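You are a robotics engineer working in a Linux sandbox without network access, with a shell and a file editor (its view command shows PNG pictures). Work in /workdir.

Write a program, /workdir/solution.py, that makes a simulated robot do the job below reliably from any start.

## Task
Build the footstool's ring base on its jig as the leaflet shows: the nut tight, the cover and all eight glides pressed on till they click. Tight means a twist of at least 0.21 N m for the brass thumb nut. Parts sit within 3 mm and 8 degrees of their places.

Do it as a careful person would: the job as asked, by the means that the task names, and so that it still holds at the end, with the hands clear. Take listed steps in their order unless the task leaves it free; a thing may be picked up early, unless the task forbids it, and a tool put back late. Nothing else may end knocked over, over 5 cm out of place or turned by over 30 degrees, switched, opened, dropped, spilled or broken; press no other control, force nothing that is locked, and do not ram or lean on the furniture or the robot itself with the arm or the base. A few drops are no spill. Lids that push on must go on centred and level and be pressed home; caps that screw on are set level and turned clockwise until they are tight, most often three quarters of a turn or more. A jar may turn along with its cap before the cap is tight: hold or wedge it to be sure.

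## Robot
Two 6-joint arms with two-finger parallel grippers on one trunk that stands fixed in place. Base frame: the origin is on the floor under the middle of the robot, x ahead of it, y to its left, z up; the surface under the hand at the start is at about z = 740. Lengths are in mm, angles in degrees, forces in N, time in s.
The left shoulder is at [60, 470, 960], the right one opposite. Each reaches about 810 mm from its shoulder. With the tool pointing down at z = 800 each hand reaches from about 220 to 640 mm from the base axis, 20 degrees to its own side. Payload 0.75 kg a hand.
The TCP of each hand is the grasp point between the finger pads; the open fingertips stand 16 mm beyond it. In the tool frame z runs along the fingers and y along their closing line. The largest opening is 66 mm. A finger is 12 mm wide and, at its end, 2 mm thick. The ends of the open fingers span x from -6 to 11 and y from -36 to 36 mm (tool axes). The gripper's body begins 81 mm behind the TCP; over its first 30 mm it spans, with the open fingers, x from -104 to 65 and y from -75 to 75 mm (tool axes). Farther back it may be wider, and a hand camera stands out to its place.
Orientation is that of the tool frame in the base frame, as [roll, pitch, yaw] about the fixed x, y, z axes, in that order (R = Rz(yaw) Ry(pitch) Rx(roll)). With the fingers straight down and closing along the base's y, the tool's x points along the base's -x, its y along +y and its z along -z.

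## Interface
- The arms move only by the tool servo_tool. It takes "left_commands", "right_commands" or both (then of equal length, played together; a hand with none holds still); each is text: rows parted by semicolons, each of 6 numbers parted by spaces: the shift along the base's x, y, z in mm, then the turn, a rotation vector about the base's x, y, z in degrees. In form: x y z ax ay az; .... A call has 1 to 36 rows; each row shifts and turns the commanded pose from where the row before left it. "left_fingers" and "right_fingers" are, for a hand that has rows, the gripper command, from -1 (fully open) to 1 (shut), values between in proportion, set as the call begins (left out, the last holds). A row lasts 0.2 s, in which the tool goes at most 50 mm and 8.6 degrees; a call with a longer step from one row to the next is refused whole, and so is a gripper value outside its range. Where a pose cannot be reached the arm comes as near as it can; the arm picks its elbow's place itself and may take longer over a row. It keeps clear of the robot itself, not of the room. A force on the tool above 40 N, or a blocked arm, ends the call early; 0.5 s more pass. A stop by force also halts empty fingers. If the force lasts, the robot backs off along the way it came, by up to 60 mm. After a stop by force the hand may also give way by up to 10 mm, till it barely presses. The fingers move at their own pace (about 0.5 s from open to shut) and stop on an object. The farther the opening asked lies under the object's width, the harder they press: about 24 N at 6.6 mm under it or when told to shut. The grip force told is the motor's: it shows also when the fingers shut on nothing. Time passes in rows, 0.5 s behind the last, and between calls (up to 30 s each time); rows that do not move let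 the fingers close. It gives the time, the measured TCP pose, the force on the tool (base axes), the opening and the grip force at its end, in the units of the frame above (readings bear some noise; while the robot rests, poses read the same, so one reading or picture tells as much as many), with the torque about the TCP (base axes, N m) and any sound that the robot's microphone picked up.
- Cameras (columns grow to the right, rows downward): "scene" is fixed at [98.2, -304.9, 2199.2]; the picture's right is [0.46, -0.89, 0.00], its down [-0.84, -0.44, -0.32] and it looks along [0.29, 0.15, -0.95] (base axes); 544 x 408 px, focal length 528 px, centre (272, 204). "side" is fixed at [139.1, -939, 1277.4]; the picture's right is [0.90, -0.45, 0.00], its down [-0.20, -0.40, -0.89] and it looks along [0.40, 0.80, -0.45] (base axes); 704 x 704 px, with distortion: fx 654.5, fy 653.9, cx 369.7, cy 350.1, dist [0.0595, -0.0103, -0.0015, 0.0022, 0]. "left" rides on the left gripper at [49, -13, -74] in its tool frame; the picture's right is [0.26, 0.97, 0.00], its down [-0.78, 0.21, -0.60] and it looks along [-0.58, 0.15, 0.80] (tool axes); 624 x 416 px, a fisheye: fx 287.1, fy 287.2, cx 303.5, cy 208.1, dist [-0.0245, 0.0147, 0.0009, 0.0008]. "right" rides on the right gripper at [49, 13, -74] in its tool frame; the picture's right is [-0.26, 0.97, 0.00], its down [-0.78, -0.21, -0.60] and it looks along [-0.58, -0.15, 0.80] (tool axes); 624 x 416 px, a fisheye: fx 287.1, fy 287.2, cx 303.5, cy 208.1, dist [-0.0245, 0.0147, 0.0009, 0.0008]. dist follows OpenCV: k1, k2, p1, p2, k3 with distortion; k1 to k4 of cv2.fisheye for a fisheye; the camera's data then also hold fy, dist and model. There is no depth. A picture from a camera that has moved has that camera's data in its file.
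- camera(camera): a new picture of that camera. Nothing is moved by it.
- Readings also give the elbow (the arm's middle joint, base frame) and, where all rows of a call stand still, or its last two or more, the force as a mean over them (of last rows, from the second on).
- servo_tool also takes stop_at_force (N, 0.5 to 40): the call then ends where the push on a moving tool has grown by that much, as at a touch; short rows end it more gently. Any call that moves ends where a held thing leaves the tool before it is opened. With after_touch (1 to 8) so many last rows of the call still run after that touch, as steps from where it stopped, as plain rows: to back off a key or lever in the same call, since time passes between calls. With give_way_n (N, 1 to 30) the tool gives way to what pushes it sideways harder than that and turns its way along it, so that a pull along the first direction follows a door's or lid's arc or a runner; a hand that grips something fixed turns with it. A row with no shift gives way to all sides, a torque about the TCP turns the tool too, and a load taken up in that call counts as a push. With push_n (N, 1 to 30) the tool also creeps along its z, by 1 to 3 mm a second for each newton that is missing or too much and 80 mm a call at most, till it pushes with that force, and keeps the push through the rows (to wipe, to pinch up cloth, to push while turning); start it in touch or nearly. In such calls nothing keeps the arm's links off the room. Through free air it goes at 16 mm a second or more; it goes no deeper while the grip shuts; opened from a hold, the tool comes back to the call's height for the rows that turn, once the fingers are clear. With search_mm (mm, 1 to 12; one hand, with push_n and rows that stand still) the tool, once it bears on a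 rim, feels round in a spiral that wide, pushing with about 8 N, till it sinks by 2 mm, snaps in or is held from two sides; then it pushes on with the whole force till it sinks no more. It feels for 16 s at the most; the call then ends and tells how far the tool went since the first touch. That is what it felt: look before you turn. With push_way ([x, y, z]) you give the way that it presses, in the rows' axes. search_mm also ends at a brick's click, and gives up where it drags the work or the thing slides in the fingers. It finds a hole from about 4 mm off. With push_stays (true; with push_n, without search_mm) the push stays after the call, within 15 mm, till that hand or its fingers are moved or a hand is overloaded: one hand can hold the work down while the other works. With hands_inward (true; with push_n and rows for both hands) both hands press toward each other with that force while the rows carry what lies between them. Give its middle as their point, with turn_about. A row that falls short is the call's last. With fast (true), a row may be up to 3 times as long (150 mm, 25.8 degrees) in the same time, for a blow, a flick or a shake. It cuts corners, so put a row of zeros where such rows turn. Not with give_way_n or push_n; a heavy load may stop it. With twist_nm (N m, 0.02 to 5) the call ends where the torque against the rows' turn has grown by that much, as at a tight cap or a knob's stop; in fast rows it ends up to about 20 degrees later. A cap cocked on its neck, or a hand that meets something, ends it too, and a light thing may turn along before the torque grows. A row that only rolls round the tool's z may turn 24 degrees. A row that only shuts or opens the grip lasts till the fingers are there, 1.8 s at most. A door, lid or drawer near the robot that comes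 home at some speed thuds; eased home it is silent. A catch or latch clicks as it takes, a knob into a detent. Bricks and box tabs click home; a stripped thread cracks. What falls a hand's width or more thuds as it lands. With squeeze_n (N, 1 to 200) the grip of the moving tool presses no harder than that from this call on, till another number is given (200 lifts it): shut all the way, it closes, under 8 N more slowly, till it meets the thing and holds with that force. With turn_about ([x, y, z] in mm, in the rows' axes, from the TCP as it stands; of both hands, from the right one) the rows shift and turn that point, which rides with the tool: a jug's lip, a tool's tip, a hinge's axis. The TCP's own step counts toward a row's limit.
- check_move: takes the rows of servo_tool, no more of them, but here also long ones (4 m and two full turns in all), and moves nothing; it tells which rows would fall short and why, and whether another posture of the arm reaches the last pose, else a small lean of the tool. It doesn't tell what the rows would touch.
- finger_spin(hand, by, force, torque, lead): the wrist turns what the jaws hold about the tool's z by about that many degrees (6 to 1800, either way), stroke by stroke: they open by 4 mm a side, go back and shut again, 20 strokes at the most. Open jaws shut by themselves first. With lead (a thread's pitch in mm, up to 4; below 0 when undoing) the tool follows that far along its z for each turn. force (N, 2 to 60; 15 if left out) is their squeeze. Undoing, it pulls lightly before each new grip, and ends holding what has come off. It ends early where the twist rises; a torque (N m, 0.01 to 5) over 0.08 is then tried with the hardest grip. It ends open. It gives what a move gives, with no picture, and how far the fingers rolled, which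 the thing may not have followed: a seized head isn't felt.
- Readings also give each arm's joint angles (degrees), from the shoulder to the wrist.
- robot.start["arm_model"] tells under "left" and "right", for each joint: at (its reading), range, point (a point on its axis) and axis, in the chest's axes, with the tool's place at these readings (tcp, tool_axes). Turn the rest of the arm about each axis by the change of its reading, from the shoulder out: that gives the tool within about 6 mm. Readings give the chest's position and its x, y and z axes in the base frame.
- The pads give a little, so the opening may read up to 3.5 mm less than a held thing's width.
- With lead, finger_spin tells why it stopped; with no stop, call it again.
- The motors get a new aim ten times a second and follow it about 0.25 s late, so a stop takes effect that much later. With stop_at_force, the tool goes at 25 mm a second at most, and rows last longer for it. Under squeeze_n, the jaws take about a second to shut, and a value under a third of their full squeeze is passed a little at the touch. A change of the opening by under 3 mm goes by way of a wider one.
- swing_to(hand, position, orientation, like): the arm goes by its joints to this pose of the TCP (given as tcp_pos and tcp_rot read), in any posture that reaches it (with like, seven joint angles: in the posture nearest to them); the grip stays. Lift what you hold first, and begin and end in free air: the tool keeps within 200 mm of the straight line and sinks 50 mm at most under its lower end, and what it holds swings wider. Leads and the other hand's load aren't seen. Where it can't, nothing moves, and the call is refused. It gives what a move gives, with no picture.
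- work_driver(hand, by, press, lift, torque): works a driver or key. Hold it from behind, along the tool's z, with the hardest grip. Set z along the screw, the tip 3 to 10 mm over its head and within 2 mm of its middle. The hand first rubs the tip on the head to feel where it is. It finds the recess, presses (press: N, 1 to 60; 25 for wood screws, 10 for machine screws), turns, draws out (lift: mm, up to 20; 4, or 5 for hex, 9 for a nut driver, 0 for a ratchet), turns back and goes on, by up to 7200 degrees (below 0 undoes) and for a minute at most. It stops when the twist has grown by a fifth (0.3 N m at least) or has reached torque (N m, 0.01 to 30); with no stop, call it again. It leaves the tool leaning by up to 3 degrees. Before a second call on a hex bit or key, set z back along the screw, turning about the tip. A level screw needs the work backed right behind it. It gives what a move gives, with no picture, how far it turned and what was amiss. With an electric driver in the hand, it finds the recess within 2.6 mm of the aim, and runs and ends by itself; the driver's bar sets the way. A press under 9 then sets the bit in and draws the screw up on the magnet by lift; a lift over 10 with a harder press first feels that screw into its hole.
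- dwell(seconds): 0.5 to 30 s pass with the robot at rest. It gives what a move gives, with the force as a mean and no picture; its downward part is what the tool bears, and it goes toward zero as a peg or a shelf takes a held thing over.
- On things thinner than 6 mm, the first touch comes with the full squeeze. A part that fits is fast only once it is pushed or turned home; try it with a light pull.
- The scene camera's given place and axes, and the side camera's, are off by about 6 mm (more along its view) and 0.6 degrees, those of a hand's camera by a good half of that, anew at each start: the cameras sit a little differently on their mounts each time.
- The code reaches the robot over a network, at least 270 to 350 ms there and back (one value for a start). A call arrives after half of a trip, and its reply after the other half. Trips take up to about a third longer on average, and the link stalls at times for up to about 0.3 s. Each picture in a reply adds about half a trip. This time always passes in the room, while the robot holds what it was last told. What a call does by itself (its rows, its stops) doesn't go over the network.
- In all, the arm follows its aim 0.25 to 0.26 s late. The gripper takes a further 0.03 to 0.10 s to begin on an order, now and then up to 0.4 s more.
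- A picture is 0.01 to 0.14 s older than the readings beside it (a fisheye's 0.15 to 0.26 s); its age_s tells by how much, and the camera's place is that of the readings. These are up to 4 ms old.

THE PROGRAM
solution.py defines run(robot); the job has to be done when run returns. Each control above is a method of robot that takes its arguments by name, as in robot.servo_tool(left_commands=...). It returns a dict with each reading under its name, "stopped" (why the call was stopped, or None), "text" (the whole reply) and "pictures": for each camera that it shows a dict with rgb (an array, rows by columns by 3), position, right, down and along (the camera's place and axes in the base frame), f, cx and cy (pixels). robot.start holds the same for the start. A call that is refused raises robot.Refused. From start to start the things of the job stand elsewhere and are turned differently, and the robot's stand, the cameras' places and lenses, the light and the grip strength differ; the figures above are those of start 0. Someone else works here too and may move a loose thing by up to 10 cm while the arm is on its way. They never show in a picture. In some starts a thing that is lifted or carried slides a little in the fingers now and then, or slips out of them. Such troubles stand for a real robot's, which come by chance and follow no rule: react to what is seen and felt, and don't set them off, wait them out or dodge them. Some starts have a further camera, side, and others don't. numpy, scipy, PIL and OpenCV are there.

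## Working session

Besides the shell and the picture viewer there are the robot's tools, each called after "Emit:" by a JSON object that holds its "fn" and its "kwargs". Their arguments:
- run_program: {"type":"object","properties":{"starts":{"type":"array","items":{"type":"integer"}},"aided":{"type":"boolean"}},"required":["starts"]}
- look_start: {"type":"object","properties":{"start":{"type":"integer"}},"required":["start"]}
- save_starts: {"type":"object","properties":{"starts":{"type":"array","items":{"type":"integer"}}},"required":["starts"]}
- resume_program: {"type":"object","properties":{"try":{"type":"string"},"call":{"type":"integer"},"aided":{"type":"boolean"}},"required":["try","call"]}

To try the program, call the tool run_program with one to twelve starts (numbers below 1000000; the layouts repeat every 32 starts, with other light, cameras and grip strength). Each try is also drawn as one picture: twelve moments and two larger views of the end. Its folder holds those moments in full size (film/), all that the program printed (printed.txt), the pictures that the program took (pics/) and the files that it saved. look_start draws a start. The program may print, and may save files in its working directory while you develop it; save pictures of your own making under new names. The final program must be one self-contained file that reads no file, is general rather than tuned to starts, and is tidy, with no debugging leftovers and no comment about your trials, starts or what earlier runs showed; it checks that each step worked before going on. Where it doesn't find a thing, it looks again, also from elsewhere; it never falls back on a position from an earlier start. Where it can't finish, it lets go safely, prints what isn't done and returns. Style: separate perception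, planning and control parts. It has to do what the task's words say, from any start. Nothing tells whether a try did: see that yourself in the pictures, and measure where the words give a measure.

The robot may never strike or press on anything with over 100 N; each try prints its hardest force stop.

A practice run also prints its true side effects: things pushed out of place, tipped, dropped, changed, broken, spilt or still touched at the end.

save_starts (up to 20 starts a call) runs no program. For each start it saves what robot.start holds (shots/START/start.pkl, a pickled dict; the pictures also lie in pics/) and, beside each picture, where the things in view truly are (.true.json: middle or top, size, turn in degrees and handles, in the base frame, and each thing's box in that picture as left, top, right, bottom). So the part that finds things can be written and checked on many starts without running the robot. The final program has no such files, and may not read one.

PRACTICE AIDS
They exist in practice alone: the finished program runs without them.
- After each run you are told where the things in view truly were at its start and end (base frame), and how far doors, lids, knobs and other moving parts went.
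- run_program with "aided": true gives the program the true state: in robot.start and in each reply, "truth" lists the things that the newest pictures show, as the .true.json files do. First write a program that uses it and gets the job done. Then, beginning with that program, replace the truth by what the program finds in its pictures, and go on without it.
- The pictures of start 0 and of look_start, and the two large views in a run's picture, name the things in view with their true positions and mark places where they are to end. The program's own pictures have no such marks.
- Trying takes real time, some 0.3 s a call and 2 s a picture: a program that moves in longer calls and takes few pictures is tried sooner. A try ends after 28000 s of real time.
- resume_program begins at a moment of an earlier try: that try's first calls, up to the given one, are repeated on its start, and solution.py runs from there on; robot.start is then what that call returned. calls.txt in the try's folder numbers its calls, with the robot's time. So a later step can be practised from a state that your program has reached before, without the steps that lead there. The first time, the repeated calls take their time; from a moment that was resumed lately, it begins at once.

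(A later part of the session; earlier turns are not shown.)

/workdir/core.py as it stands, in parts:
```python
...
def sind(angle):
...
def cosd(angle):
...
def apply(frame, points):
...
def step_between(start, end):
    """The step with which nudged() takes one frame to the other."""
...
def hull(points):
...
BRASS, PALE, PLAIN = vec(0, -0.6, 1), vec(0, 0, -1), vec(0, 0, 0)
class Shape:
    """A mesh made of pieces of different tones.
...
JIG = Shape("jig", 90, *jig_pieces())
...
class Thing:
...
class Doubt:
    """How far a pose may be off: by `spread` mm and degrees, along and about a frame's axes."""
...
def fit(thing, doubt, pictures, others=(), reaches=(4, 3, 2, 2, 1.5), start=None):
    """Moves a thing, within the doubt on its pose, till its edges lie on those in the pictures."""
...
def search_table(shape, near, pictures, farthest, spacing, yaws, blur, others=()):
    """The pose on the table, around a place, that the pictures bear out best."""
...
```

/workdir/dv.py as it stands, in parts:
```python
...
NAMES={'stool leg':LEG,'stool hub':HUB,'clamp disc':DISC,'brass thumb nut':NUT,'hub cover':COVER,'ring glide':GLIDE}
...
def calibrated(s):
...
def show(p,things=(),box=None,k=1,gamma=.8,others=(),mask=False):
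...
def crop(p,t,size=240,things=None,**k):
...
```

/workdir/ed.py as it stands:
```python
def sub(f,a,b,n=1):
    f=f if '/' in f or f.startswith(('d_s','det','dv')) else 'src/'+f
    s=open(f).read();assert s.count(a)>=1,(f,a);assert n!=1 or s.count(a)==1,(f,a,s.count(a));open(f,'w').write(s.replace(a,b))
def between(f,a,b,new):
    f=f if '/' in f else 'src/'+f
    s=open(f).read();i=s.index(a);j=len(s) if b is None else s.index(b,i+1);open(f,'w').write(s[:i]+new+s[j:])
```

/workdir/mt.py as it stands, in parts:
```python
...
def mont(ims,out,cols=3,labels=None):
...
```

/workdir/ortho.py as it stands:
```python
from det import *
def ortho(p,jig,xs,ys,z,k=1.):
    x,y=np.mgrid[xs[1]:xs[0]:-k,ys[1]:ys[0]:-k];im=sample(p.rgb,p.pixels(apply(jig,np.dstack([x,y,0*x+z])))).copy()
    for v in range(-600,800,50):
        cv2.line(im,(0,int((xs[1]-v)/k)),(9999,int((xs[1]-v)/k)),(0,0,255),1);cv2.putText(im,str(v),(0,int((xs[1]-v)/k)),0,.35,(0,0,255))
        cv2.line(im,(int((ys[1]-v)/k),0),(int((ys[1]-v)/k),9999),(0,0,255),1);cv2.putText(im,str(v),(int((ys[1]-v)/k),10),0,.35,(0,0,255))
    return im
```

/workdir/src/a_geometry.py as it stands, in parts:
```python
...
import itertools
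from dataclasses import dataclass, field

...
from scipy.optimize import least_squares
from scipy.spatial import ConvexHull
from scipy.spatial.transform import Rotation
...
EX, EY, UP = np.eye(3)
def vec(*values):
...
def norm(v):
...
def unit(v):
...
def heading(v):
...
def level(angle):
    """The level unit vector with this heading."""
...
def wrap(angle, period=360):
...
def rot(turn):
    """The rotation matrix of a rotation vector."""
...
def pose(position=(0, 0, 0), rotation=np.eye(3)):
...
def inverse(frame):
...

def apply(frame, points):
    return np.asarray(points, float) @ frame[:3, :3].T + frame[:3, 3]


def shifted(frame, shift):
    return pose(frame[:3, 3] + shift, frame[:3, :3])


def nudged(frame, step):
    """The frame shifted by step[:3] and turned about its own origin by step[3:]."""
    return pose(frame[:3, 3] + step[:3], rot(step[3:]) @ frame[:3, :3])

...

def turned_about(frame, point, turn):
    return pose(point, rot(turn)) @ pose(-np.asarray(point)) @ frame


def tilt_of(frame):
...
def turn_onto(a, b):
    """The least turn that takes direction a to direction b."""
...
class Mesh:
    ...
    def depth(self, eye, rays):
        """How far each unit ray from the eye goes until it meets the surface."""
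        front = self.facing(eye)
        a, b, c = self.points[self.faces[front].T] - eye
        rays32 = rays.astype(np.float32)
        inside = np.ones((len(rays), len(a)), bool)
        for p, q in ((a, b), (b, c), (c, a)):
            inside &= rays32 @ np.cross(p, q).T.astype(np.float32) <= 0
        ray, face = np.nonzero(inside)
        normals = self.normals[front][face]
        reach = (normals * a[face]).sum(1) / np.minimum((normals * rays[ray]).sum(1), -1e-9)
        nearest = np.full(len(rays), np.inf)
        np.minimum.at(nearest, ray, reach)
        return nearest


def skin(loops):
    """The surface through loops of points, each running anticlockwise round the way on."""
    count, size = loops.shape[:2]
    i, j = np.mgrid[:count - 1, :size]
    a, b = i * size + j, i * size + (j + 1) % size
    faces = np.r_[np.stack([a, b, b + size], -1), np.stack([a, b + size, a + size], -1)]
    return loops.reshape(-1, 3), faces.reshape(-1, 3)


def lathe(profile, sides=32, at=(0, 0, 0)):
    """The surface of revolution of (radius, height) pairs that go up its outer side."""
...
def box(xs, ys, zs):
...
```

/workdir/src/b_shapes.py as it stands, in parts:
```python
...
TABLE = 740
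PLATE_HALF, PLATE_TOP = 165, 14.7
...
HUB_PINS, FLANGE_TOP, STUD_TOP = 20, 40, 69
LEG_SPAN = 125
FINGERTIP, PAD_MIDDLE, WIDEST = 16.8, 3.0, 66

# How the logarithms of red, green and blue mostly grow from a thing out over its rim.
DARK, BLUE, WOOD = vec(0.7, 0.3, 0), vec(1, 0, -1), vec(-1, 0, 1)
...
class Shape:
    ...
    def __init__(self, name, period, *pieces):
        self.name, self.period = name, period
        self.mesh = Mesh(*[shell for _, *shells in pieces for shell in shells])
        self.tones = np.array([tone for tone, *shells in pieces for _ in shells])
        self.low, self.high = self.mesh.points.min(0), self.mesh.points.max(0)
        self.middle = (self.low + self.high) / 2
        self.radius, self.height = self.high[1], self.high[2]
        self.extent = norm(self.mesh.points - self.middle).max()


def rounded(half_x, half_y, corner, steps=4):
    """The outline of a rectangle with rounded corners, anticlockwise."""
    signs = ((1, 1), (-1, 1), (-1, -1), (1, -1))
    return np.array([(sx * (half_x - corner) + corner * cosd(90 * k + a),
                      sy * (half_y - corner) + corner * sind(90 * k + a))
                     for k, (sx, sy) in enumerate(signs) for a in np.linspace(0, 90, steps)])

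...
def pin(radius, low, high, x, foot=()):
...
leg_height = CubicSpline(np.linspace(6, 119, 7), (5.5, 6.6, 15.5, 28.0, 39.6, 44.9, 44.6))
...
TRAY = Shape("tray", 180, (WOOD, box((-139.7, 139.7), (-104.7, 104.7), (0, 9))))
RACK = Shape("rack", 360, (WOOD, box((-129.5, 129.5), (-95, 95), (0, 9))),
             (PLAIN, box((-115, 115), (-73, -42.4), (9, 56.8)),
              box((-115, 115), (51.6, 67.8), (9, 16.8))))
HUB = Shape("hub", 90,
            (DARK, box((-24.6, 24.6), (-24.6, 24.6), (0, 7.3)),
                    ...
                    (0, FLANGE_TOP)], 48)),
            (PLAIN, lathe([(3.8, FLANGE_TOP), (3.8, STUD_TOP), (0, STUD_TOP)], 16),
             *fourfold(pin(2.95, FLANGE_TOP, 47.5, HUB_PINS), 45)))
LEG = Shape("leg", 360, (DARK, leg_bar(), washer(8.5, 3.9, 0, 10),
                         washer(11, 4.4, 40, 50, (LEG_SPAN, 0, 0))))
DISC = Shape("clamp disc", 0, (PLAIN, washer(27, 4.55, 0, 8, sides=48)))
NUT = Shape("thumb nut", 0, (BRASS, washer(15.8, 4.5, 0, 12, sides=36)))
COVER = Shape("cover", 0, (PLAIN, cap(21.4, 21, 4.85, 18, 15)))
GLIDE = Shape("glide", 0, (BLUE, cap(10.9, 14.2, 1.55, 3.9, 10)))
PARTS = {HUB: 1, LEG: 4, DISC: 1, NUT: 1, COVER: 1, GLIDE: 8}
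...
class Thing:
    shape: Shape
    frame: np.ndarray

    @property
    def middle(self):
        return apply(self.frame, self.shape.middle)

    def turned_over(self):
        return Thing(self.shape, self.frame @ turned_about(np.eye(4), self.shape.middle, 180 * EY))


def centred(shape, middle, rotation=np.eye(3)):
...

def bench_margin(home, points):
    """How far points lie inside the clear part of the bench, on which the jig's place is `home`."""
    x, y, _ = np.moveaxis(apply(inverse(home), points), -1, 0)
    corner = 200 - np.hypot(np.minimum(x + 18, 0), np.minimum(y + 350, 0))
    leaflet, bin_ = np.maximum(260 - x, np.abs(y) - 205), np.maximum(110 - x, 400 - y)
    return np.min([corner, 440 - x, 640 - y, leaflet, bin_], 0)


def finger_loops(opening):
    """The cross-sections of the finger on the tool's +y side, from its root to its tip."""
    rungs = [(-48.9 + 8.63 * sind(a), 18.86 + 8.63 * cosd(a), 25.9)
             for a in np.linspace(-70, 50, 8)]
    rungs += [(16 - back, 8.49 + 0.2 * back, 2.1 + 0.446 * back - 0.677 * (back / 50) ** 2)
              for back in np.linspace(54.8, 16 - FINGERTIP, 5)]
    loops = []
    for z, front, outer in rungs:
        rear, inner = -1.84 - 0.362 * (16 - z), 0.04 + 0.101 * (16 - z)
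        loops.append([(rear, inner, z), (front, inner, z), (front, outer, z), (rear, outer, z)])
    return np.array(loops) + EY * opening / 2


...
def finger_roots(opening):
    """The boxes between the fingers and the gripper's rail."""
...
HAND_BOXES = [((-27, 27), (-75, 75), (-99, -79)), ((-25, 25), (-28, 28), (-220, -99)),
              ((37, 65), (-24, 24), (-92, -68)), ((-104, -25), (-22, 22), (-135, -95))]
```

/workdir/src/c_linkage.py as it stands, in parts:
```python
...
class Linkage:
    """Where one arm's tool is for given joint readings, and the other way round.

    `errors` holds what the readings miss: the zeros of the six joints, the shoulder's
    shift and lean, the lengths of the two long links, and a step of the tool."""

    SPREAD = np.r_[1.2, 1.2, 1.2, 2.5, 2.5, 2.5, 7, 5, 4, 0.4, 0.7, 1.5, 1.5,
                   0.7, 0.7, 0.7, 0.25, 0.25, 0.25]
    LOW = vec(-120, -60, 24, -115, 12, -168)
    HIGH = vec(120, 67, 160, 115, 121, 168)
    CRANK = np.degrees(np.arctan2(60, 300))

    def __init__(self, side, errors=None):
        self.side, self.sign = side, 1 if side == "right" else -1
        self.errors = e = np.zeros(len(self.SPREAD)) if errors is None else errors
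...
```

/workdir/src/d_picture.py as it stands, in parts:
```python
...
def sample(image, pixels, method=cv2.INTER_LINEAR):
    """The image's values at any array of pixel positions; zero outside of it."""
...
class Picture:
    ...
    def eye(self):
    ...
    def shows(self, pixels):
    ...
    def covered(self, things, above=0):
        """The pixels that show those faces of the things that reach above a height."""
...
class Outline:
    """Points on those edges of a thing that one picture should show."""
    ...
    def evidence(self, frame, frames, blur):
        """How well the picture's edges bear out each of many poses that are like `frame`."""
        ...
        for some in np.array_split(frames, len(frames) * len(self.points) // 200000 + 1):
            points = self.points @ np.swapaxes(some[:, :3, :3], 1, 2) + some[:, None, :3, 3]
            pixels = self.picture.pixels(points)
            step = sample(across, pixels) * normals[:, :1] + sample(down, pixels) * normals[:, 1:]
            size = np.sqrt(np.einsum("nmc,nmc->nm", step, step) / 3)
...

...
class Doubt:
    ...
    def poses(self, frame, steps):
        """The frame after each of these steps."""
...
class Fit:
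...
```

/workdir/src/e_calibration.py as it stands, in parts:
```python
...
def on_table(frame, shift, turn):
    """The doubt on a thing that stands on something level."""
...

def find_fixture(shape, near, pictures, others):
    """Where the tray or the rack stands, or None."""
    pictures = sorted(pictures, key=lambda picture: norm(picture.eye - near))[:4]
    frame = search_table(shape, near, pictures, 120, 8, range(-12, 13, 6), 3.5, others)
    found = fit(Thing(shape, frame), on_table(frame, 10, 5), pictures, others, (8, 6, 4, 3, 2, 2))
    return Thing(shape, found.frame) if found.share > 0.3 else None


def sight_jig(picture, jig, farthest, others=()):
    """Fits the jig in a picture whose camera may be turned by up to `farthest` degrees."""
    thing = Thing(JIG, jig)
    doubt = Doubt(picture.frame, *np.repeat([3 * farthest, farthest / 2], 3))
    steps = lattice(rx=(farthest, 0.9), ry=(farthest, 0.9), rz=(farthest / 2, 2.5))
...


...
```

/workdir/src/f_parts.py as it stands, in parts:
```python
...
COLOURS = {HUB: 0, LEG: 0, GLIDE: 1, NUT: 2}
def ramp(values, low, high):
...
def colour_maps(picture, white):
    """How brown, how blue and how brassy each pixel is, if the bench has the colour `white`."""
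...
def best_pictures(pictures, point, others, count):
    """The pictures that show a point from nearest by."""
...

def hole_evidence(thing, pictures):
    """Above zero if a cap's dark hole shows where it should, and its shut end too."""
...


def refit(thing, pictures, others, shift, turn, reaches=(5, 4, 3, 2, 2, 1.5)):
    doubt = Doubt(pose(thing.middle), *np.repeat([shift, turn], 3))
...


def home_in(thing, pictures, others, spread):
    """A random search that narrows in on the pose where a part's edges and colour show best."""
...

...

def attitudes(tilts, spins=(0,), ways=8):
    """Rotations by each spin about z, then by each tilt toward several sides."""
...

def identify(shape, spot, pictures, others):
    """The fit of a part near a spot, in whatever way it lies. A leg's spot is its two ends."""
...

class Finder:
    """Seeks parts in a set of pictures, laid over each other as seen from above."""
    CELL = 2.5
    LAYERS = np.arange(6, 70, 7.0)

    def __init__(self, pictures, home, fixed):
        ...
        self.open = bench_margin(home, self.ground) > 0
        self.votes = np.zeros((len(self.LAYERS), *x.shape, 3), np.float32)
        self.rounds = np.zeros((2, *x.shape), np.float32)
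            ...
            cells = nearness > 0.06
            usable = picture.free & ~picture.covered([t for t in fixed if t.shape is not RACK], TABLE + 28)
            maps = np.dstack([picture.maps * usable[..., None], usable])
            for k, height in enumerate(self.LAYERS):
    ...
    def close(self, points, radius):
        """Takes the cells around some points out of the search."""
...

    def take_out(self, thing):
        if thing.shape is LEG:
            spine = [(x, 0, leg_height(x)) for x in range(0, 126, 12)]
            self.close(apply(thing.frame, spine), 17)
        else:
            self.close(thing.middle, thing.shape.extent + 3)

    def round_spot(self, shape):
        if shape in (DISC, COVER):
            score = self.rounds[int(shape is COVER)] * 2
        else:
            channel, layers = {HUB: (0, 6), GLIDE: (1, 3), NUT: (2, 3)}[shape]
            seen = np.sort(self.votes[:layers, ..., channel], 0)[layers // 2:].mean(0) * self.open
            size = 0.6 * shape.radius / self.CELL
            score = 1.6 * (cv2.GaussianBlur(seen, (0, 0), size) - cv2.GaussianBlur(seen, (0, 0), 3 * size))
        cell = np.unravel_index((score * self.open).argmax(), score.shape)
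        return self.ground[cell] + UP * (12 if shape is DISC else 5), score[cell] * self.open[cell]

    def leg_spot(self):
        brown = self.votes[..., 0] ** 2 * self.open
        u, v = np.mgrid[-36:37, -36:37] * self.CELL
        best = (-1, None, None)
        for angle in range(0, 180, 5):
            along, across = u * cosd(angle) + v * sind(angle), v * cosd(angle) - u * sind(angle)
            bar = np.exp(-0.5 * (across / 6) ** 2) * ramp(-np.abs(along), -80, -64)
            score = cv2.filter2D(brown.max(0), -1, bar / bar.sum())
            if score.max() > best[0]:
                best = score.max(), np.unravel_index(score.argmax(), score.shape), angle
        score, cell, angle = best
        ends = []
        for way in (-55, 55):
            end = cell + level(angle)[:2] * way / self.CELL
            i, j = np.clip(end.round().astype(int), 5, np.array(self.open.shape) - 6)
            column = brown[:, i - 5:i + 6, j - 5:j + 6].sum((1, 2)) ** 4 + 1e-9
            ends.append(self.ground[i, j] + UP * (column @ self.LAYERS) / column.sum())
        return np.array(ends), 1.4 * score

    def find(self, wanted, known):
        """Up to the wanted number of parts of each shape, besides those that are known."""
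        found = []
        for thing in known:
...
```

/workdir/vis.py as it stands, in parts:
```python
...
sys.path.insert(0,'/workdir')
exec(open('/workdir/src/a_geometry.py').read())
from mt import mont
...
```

View /workdir/v/a.png

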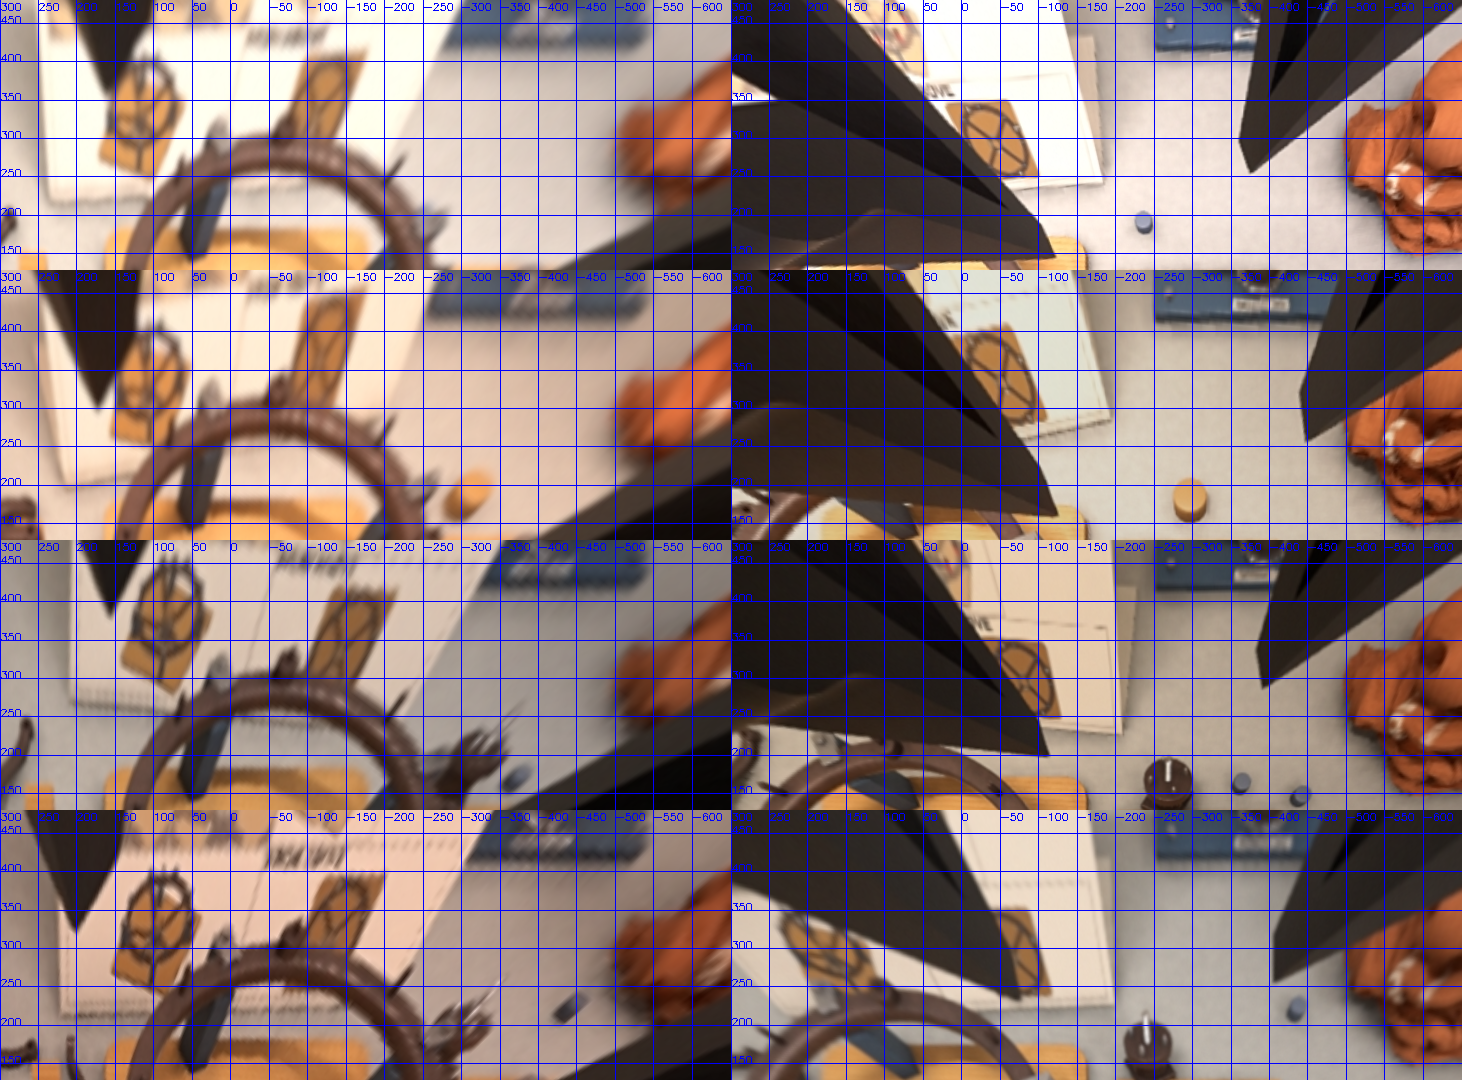

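```bash
cd /workdir && cat > t.py <<'E'
from ortho import *
ims=[]
for s in(2,1,26,0):
    d,P,T,J,jig=calibrated(s);j=Thing(JIG,jig);best=[]
    pics=[P[k] for k in(3,5,7,12,14,16)]
    for a in(45,50,55,60,65,70):
        sh=Shape('l',360,(PLAIN,hull([(l*cosd(a)+t,y,l*sind(a)) for l in(0,297) for y in(-210,210) for t in(0,2)])))
        fr=search_table(sh,apply(jig,(235,10,0)),pics,50,8,range(-15,16,5),3.5,[j])
        f=fit(Thing(sh,fr),Doubt(fr,10,10,2,.1,4,5),pics,[j],(8,6,4,3,2,2));best.append((f.share,a,f,sh))
    _,a,f,sh=max(best,key=lambda b:b[0]);print([round(b[0],2) for b in best],a,step_between(jig,f.frame))
    ims+=[show(p,[Thing(sh,f.frame)],others=[j],k=.7) for p in (pics[1],pics[2],pics[5])]
mont(ims,'v/a.png',3)
E
python3 t.py
```

```text
[np.float64(0.41), np.float64(0.56), np.float64(0.3), np.float64(0.66), np.float64(0.62), np.float64(0.69)] 70 [232.   24.4   2.   -0.1   5.8   4.3]
[np.float64(0.42), np.float64(0.6), np.float64(0.55), np.float64(0.74), np.float64(0.72), np.float64(0.71)] 60 [237.9  11.6   5.5  -0.2   1.2  12.4]
[np.float64(0.34), np.float64(0.53), np.float64(0.45), np.float64(0.69), np.float64(0.77), np.float64(0.83)] 70 [245.2  -2.    5.2   0.5   7.4  -5.6]
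[np.float64(0.47), np.float64(0.56), np.float64(0.58), np.float64(0.71), np.float64(0.57), np.float64(0.7)] 60 [216.4  12.2   4.3   0.1   1.1   2.6]
```

View /workdir/v/a.png

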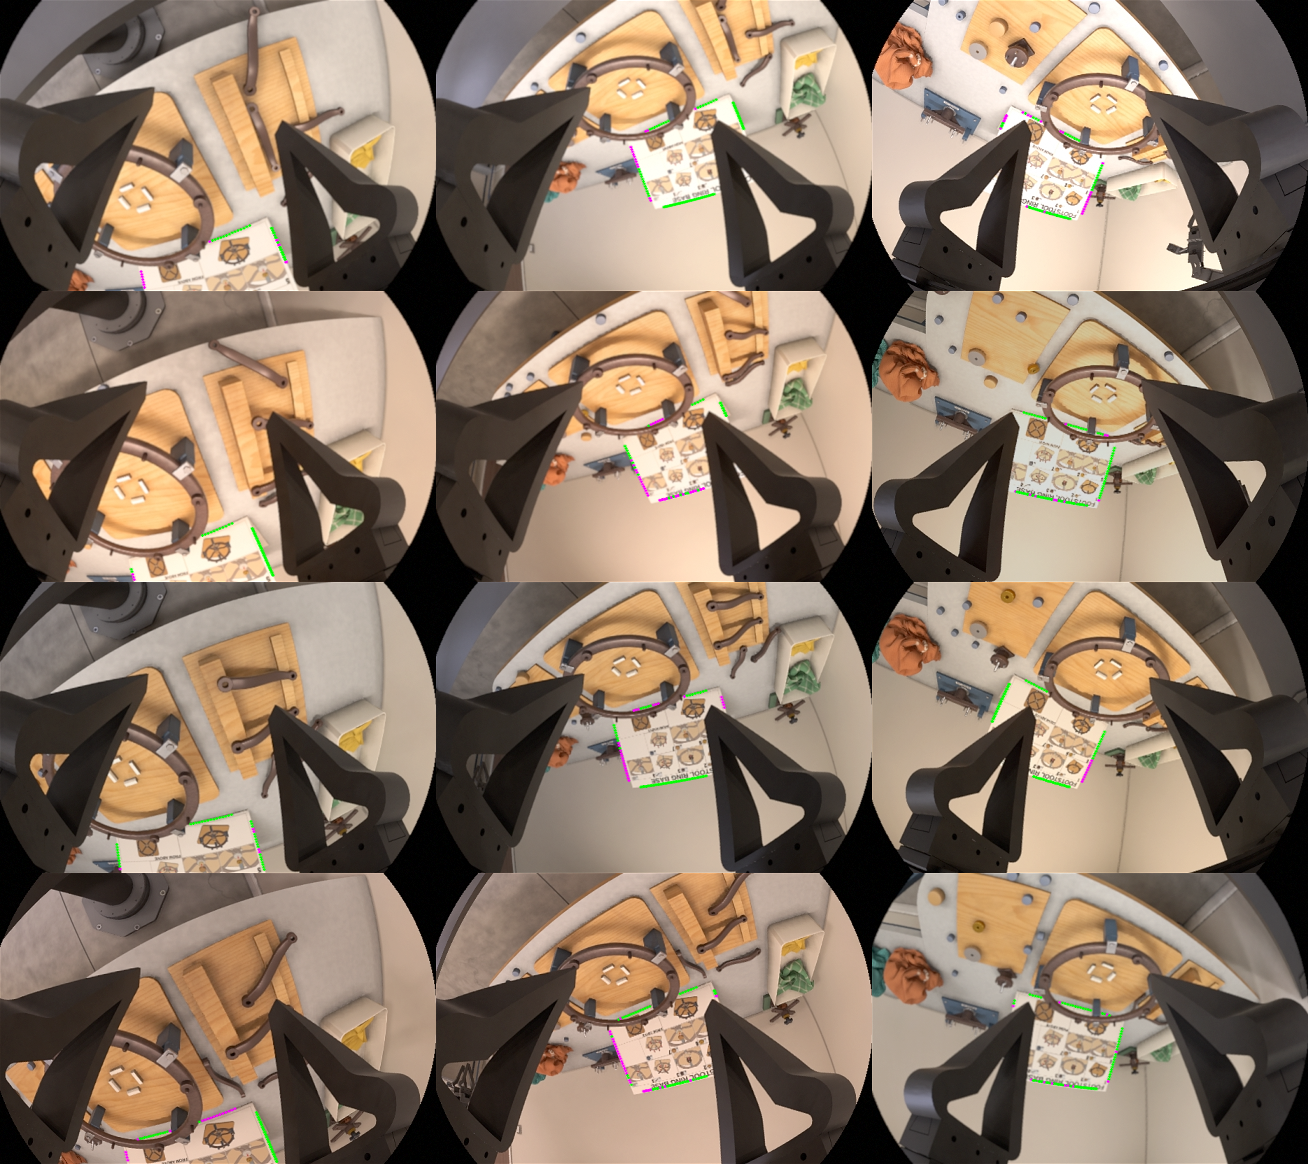

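```bash
cd /workdir && python3 - <<'E'
from ed import *
sub('a_geometry.py','from dataclasses import dataclass, field','from dataclasses import dataclass')
sub('a_geometry.py','import ConvexHull','import ConvexHull, cKDTree')
sub('a_geometry.py','''def apply(frame, points):
    return np.asarray(points, float) @ frame[:3, :3].T + frame[:3, 3]


def shifted(frame, shift):
    return pose(frame[:3, 3] + shift, frame[:3, :3])
''','''def apply(frame, points):
    return np.asarray(points, float) @ frame[:3, :3].T + frame[:3, 3]


def apply_each(frames, points):
    return points @ np.swapaxes(frames[:, :3, :3], 1, 2) + frames[:, None, :3, 3]


def shifted(frame, shift):
    return pose(shift) @ frame
''')
sub('a_geometry.py','''def turned_about(frame, point, turn):
    return pose(point, rot(turn)) @ pose(-np.asarray(point)) @ frame
''','''def turning(turn, about=(0, 0, 0)):
    return pose(about, rot(turn)) @ pose(-np.asarray(about))
''')
sub('a_geometry.py','''        return nearest

''','''        return nearest

    def dots(self, spacing, faces):
        """Points spread evenly over some of the faces."""
        a, b, c = corners = self.points[self.faces[faces].T]
        counts = np.ceil(2 * norm(np.cross(b - a, c - a)) / spacing ** 2).astype(int)
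        shares = np.random.default_rng(0).dirichlet((1, 1, 1), counts.sum())
        points = np.einsum("nk,knc->nc", shares, np.repeat(corners, counts, 1))
        cells = np.floor(points / spacing) @ (1, 1e3, 1e6)
        return points[np.unique(cells, return_index=True)[1]]

''')
sub('b_shapes.py','''        self.extent = norm(self.mesh.points - self.middle).max()
''','''        self.extent = norm(self.mesh.points - self.middle).max()

    @functools.cached_property
    def dots(self):
        """Points on its surface, but for the flat of a board, on which things stand."""
        mesh = self.mesh
        low = mesh.points[mesh.faces, 2].max(1) < BOARDS.get(self, -np.inf) + 0.1
        return mesh.dots(2.5 if self.extent < 250 else 6, ~low | (abs(mesh.normals[:, 2]) < 0.9))
''')
sub('b_shapes.py','HUB = Shape(','''BOARDS = {JIG: PLATE_TOP, TRAY: 9, RACK: 9}
LEAFLET = Shape("leaflet", 360, (PLAIN, hull([
    (up * cosd(62) + behind, y, 3 + up * sind(62))
    for up in (0, 297) for y in (-207, 207) for behind in (0, 2)])))
# The bin, the rags and the spare fixture, which have fixed places round that of the jig.
CLUTTER = Shape("clutter", 360, (PLAIN, box((55, 410), (422, 578), (0, 78)),
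                                 box((150, 420), (-700, -495), (0, 60)),
                                 box((402, 520), (-530, -248), (0, 40))))
HUB = Shape(''')
sub('b_shapes.py','lathe([(3.8, FLANGE_TOP), (3.8, STUD_TOP), (0, STUD_TOP)], 16)','pin(3.8, FLANGE_TOP, STUD_TOP, 0)')
sub('b_shapes.py','''    frame: np.ndarray

''','''    frame: np.ndarray
    sure: bool = False  # whether its pose is known well enough to reach for it
    failures: int = 0

''')
sub('b_shapes.py','turned_about(np.eye(4), self.shape.middle, 180 * EY)','turning(180 * EY, self.shape.middle)')
between('b_shapes.py','def bench_margin','def finger_loops','')
sub('b_shapes.py','''((-104, -25), (-22, 22), (-135, -95))]
''','''((-104, -25), (-22, 22), (-135, -95))]
HAND = Shape("hand", 360, (DARK, *[box(*corners) for corners in HAND_BOXES + finger_roots(16)],
                           *[hull(finger_loops(16).reshape(-1, 3) * (1, y, 1)) for y in (1, -1)]))
''')
sub('d_picture.py','''            points = self.points @ np.swapaxes(some[:, :3, :3], 1, 2) + some[:, None, :3, 3]
            pixels = self.picture.pixels(points)
''','''            pixels = self.picture.pixels(apply_each(some, self.points))
''')
sub('c_linkage.py','''    LOW = vec(-120, -60, 24, -115, 12, -168)
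    HIGH = vec(120, 67, 160, 115, 121, 168)''','''    LOW = vec(-120, -60, 24, -160, 14, -168)
    HIGH = vec(120, 67, 160, 160, 121, 168)''')
between('e_calibration.py','def find_fixture','def sight_jig','''def find_fixture(shape, near, pictures, others):
    """The pose of a fixture that stands within a hand's width of a place, or None."""
    pictures = [picture for picture in pictures if picture.shows(picture.pixels(near))]
    pictures = sorted(pictures, key=lambda picture: norm(picture.eye - near))[:5]
    if not pictures:
        return None
    frame = search_table(shape, near, pictures, 112, 8, range(-15, 16, 5), 3.5, others)
    found = fit(Thing(shape, frame), on_table(frame, 10, 5), pictures, others, (8, 6, 4, 3, 2, 2))
    return found.frame if found.share > 0.4 else None


''')
between('f_parts.py','def home_in','def attitudes','''def home_in(thing, doubt, pictures, others):
    """A random search that narrows in on the pose where a thing's edges and colour show best."""
    outlines = [o for o in (Outline(thing, p, others) for p in pictures) if o.rim.sum() > 4]
    if not outlines:
        return thing.frame, 0
    random = np.random.default_rng(0)
    elite = random.normal(size=(40, 6)) * doubt.spread
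    for count in (400, 200, 150, 150):
        steps = random.multivariate_normal(elite.mean(0), np.cov(elite.T), count)
        frames, scores = doubt.poses(thing.frame, steps), 0
        for outline in outlines:
            picture = outline.picture
            blur = round(float(np.clip(500 / norm(picture.eye - thing.middle), 1, 3)))
            scores = scores + outline.evidence(thing.frame, frames, blur)
            if thing.shape in COLOURS:
                inside = (outline.points - 3 * outline.outward)[outline.rim][::3]
                colours = sample(picture.maps, picture.pixels(apply_each(frames, inside)))
                scores = scores + colours[..., COLOURS[thing.shape]].sum(1)
        elite = steps[np.argsort(-scores)[:20]]
    return frames[scores.argmax()], scores.max() / (sum(len(o.points) for o in outlines) + 10)


def track(thing, doubt, pictures, others):
    """The fit of a thing that is about where it is thought to be."""
    starts = thing.frame, home_in(thing, doubt, pictures, others)[0]
    fits = [fit(thing, doubt, pictures, others, (9, 6, 4, 3, 2, 2, 1.5), start) for start in starts]
    return max(fits, key=lambda found: found.merit)


def best_fit(guesses, pictures, others, shift=6):
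    """Searches round each guess at a part. Fits the first guess and the best few."""
    shape = guesses[0].shape
    turns = {LEG: (15, 6, 5), HUB: (8, 8, 8)}.get(shape, (12, 12, 1))
    near = [home_in(guess, Doubt(guess.frame @ pose(shape.middle), shift, shift, shift, *turns),
                    pictures[:3], others) for guess in guesses]
    starts = [frame for frame, _ in near[:1] + sorted(near[1:], key=lambda pair: -pair[1])[:3]]
    fits = [refit(Thing(shape, frame), pictures, others, 4, 15, (6, 4, 3, 3, 2, 2, 1.5, 1.5))
            for frame in [guesses[0].frame] + starts]
    return max(fits, key=lambda found: found.merit)


''')
between('f_parts.py','def identify','class Finder','''def identify(guess, pictures, others):
    """The fit of a part whose middle, and for a leg whose line, is roughly known."""
    shape = guess.shape
    if shape is LEG:
        found = Fit(guess.frame)
        for rolls in (range(0, 360, 45), (0, -30, 30, -90, 90, 180)):
            rolled = [Thing(LEG, found.frame @ turning(LEG_CHORD * roll, LEG.middle))
                      for roll in rolls]
            found = best_fit(rolled + [leg.turned_over() for leg in rolled], pictures, others)
        return found
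    if shape is HUB:
        rounds = attitudes((0, 10), range(0, 90, 18), 4), attitudes((88,), (0, 30, 60), 16)
    else:
        rounds = attitudes((0, 25), ways=4), attitudes((25, 55, 90, 180))
    found = Fit(guess.frame)
    for turns in rounds:
        if found.merit < (1.1 if shape is HUB else 1.5):
            guesses = [guess] + [centred(shape, guess.middle, turn) for turn in turns]
            found = max(found, best_fit(guesses, pictures, others), key=lambda found: found.merit)
    thing = Thing(shape, found.frame)
    if seems_inverted(thing, pictures):
        found = refit(thing.turned_over(), pictures, others, 2, 4, (2, 1.5))
    return found


''')
between('f_parts.py','def hole_evidence','def refit','''def seems_inverted(thing, pictures):
    """Whether a part lies the other way up. A cap tells by its dark hole; a washer is upright."""
    shape = thing.shape
    if shape not in (GLIDE, COVER):
        return shape in (DISC, NUT) and thing.frame[2, 2] < 0
    doubts = -0.03 * thing.frame[2, 2]
    circle = np.array([level(angle) for angle in range(0, 360, 45)])
    rim = 7.5 if shape is GLIDE else 19.5
    for picture in pictures:
        rise = unit(picture.eye - thing.middle) @ thing.frame[:3, 2]
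        points = np.array([1.2 * circle, rim * circle]) + UP * shape.height * (rise > 0)
        pixels = picture.pixels(apply(thing.frame, points))
        if abs(rise) > 0.25 and picture.shows(pixels).mean(1).min() > 0.6:
            middle, around = np.median(sample(picture.logs, pixels).mean(-1), 1)
            doubts += rise * np.clip(around - middle - 0.13, -0.15, 0.3)
    return doubts > 0


''')
sub('b_shapes.py','LEG_SPAN = 125\n','LEG_SPAN = 125\nLEG_CHORD = unit(vec(LEG_SPAN, 0, 40))\n')
between('f_parts.py','    LAYERS =','        self.votes = np.zeros','''    LAYERS = np.r_[6:60:7.0, 64:110:10]

    def __init__(self, pictures, bench):
        self.pictures, self.fixed = pictures, bench.fixtures + bench.fitted
        x, y = np.mgrid[-230:440:self.CELL, -560:640:self.CELL]
        self.ground = apply(bench.home, np.dstack([x, y, 0 * x])).astype(np.float32)
        self.open = bench.margin(self.ground) > -12
''')
sub('f_parts.py','''            usable = picture.free & ~picture.covered([t for t in fixed if t.shape is not RACK], TABLE + 28)
''','''            tall = picture.covered([t for t in self.fixed if t.shape is not RACK], TABLE + 28)
            usable = picture.free & ~tall
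''')
between('f_parts.py','    def take_out',None,'''    def take_out(self, thing):
        if thing.shape is LEG:
            spine = [(x, 0, leg_height(x)) for x in range(0, 126, 12)]
            self.close(apply(thing.frame, spine), 17)
        else:
            self.close(thing.middle, thing.shape.extent + 3)

    def guess_round(self, shape):
        if shape in (DISC, COVER):
            score = self.rounds[int(shape is COVER)] * 2
        else:
            layers = self.votes[:6 if shape is HUB else 4, ..., COLOURS[shape]]
            seen = np.sort(layers, 0)[len(layers) // 2:].mean(0) * self.open
            inner, outer = (cv2.GaussianBlur(seen, (0, 0), size * shape.radius / self.CELL)
                            for size in (0.6, 1.8))
            score = 1.6 * (inner - outer)
        cell = np.unravel_index((score * self.open).argmax(), score.shape)
        middle = self.ground[cell] + UP * (7 + shape.height / 2)
        return centred(shape, middle), score[cell] * self.open[cell]

    def guess_leg(self):
        brown = self.votes[..., 0] ** 2 * self.open
        u, v = np.mgrid[-36:37, -36:37] * self.CELL
        best = (-1, None, None)
        for angle in range(0, 180, 5):
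            along, across = u * cosd(angle) + v * sind(angle), v * cosd(angle) - u * sind(angle)
            bar = np.exp(-0.5 * (across / 6) ** 2) * ramp(-np.abs(along), -80, -64)
            score = cv2.filter2D(brown.max(0), -1, bar / bar.sum())
            if score.max() > best[0]:
                best = score.max(), np.unravel_index(score.argmax(), score.shape), angle
        score, cell, angle = best
        ends = []
        for way in (-55, 55):
            end = cell + level(angle)[:2] * way / self.CELL
            i, j = np.clip(end.round().astype(int), 5, np.array(self.open.shape) - 6)
            column = brown[:, i - 5:i + 6, j - 5:j + 6].sum((1, 2)) ** 4 + 1e-9
            ends.append(self.ground[i, j] + UP * (column @ self.LAYERS) / column.sum())
        way = ends[1] - ends[0]
        flat = rot(UP * heading(way))
        turn = rot(turn_onto(flat @ LEG_CHORD, way)) @ flat
        return centred(LEG, np.mean(ends, 0), turn), 1.4 * score

    def find(self, wanted, known):
        """Up to the wanted number of parts of each shape, besides those that are known."""
        found = []
        for thing in known:
            self.take_out(thing)
        for shape in (HUB, GLIDE, NUT, LEG, DISC, COVER):
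            count, misses = 0, 0
            while count < wanted.get(shape, 0) and misses < 4:
                guess, score = self.guess_leg() if shape is LEG else self.guess_round(shape)
                if score < 0.25:
                    break
                others = self.fixed + known + found
                pictures = best_pictures(self.pictures, guess.middle, others, 5)
                result = identify(guess, pictures, others)
                if result.share + 0.3 * min(score, 1) > 0.7:
                    guess = Thing(shape, result.frame, sure=result.merit > 1.45)
                    found.append(guess)
                    count += 1
                else:
                    misses += 1
                self.take_out(guess)
        return found
''')
E
cat > src/g_bench.py <<'E'
class Bench:
    """What stands where. `home` is the jig's own place."""

    FIXTURES = {TRAY: (-15, -305, 0), RACK: (-25, 300, 0), LEAFLET: (225, 10, 0)}

    def __init__(self, home):
        self.home, self.jig = home, Thing(JIG, home)
        self.fixtures, self.fitted, self.loose = [self.jig, Thing(CLUTTER, home)], [], []

    def things(self, *without):
        return [thing for thing in self.fixtures + self.fitted + self.loose if thing not in without]

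    def fitted_part(self, shape):
        return next(part for part in self.fitted if part.shape is shape)

    def missing(self, shape):
        return PARTS[shape] - sum(part.shape is shape for part in self.fitted)

    def move_jig(self, frame):
        move = frame @ inverse(self.jig.frame)
        for thing in [self.jig] + self.fitted:
            thing.frame = move @ thing.frame

    def margin(self, points):
        """How far points lie inside the bench's edge."""
        x, y, _ = np.moveaxis(apply(inverse(self.home), points), -1, 0)
        return 200 - np.hypot(np.minimum(x + 18, 0), y - np.clip(y, -350, 440))

    def add_colours(self, picture):
        """Gives a picture its colour maps, taking the bare bench for white."""
        x, y = np.mgrid[-200:440:12, -540:640:12]
        points = apply(self.home, np.c_[x.ravel(), y.ravel(), 0 * x.ravel()])
        points = points[self.margin(points) > 10]
        pixels = picture.pixels(points[np.argsort(norm(points - picture.eye))])
        bare = sample(picture.free & ~picture.covered(self.fixtures), pixels, cv2.INTER_NEAREST) > 0
        if bare.sum() > 20:
            white = np.median(sample(picture.logs, pixels[bare][:600]), 0)
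        else:
            white = np.percentile(picture.logs[picture.free > 0], 90, 0)
        picture.maps = colour_maps(picture, white)
        return picture

    def find_fixtures(self, pictures):
        del self.fixtures[2:]
        for shape, place in self.FIXTURES.items():
            frame = find_fixture(shape, apply(self.home, place), pictures, self.fixtures)
            if frame is not None:
                self.fixtures.append(Thing(shape, frame))

    def find_parts(self, pictures, shapes=PARTS):
        """Adds the parts that the pictures show and that aren't known yet."""
        wanted = {shape: self.missing(shape) - sum(part.shape is shape for part in self.loose)
                  for shape in shapes}
        found = Finder(pictures, self).find(wanted, self.loose)
        self.loose += found
        return found
E
cat > det.py <<'E'
from dv import *
def bench(s):
    d,P,T,J,jig=calibrated(s);B=Bench(jig);B.find_fixtures(P)
    for p in P:B.add_colours(p)
    return P,T,J,jig,B
if __name__=='__main__':
  for s in map(int,sys.argv[1:]):
    t0=time.time();P,T,J,jig,B=bench(s);t1=time.time();L=B.find_parts(P);E=[]
    for x in L:
        c=apply(inverse(jig),x.middle)+J;t=min([t for t in T if NAMES[t['name']] is x.shape],key=lambda t:norm(t['centre']-c));e=c-t['centre'];dt=tilt_of(x.frame)-t['tilt']
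        dy=wrap(heading(x.frame[:3,0])-t['yaw'],x.shape.period) if x.shape.period else 0;E.append(np.r_[e,dt,dy])
        if norm(e)>2.5 or abs(dt)>7 or abs(dy)>3:print('  BAD',x.shape.name,t['centre'],t['tilt'],e,round(dt),round(dy),x.sure)
    E=np.array(E);print(s,len(L),sum(x.sure for x in L),len(B.fixtures),step_between(jig,B.fixtures[-1].frame)[[0,1,5]],round(t1-t0,1),round(time.time()-t1,1),flush=True)
    pickle.dump((jig,[(t.shape.name,t.frame) for t in B.fixtures[2:]],[(t.shape.name,t.frame) for t in L]),open(f'v/det_{s}.pkl','wb'))
E
python3 det.py 0 1 2 4 7 > o1.txt 2>&1 & python3 det.py 8 15 18 19 26; wait; cat o1.txt
```

```text
8 16 16 5 [234.3  -1.1   7.4] 2.2 16.3
  BAD leg [525.0, 325.0, 782.0] 0 [-0.4  1.1  1.3] 137 -8 False
15 16 13 4 [-20.2 303.1  -0.6] 2.0 17.0
18 16 13 5 [247.8  29.1  -7.6] 2.2 17.5
19 16 16 5 [233.8   8.5   6.4] 1.8 16.3
26 16 13 5 [243.1   1.8  -6.2] 2.2 18.4
  BAD leg [558.0, 263.0, 782.0] 0 [-0.   6.1  1. ] 169 -175 False
0 16 12 5 [218.    9.1   1.8] 2.5 20.4
  BAD leg [697.0, 393.0, 749.0] 19 [-2.  -0.5  3.9] 3 2 False
  BAD leg [401.0, 366.0, 753.0] 15 [-0.1  1.5 -2.1] 0 1 False
1 16 11 5 [235.6  15.2  11.4] 2.1 17.9
  BAD leg [455.0, 355.0, 758.0] 19 [ -7.7 -13.6 -12.4] 149 -2 False
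2 16 14 5 [229.4  23.6   5.3] 2.0 16.0
  BAD glide [556.0, -153.0, 752.0] 138 [-0.4 -1.3  0.6] 7 0 True
4 16 14 5 [245.5 -15.   -1.5] 2.0 21.7
  BAD leg [517.0, 328.0, 782.0] 0 [0.4 6.3 2.6] 171 179 False
7 16 13 5 [235.1  18.   -5.4] 1.9 19.1
```

```bash
cd /workdir && cat > t.py <<'E'
from det import *
import core
ims=[]
for s,sh,c in((0,LEG,(558,263,782)),(7,LEG,(517,328,782)),(15,LEG,(525,325,782)),(2,LEG,(455,355,758))):
    P,T,J,jig,B=bench(s);F=B.fixtures
    t=min([t for t in T if NAMES[t['name']] is sh],key=lambda t:norm(vec(*t['centre'])-c))
    c=apply(jig,vec(*t['centre'])-J)
    pics=best_pictures(P,c,F,5)
    g=centred(sh,c,rot(UP*t['yaw'])@rot(EY*t['tilt']))
    f=refit(g,pics,F,4,15);x=Thing(sh,f.frame);print(f.share,f.detail,x.middle-c,tilt_of(f.frame))
    for gg in(g,g.turned_over()):
        fr,sc=home_in(gg,Doubt(gg.frame@pose(LEG.middle),6,6,6,15,6,5),pics[:3],F);print('   ',round(sc,2),step_between(gg.frame@pose(LEG.middle),fr@pose(LEG.middle)))
    ims+=[crop(p,x,280,others=F,mask=True) for p in pics]
mont(ims,'v/a.png',5)
E
python3 t.py
```

```text
0.7578071700067839 0.7356040952983541 [ 0.4  0.6 -0.6] 0.9033631845216131
    0.8 [ 0.1  1.3 -1.3  1.8  4.4 -0.1]
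    0.82 [-0.1  7.1 -0.4 -7.8  3.9 -2.8]
0.8116078845971525 0.7787808402152943 [-0.4  0.8  0.7] 0.5379632134033363
    0.81 [ 0.1  0.5 -1.4 -0.9 -1.4  0.3]
    0.81 [ 0.4  1.2  0.9 -1.2 -2.4  2.9]
0.7989131908439215 0.7728941648035659 [-0.3  0.8  0.7] 0.8766311609294121
    0.79 [ 0.   0.6 -3.5  0.1  2.9 -0.1]
    0.79 [-0.2  3.   0.2 -4.7  5.7 -4.1]
0.6555361653671993 0.6462494280313151 [-0.5  1.3  1.5] 18.90099487947802
    0.66 [-6.8 -7.4  0.7 -1.3 10.5 -5. ]
    0.71 [  3.5 -10.  -10.5  -5.4   5.2  -1.4]
```

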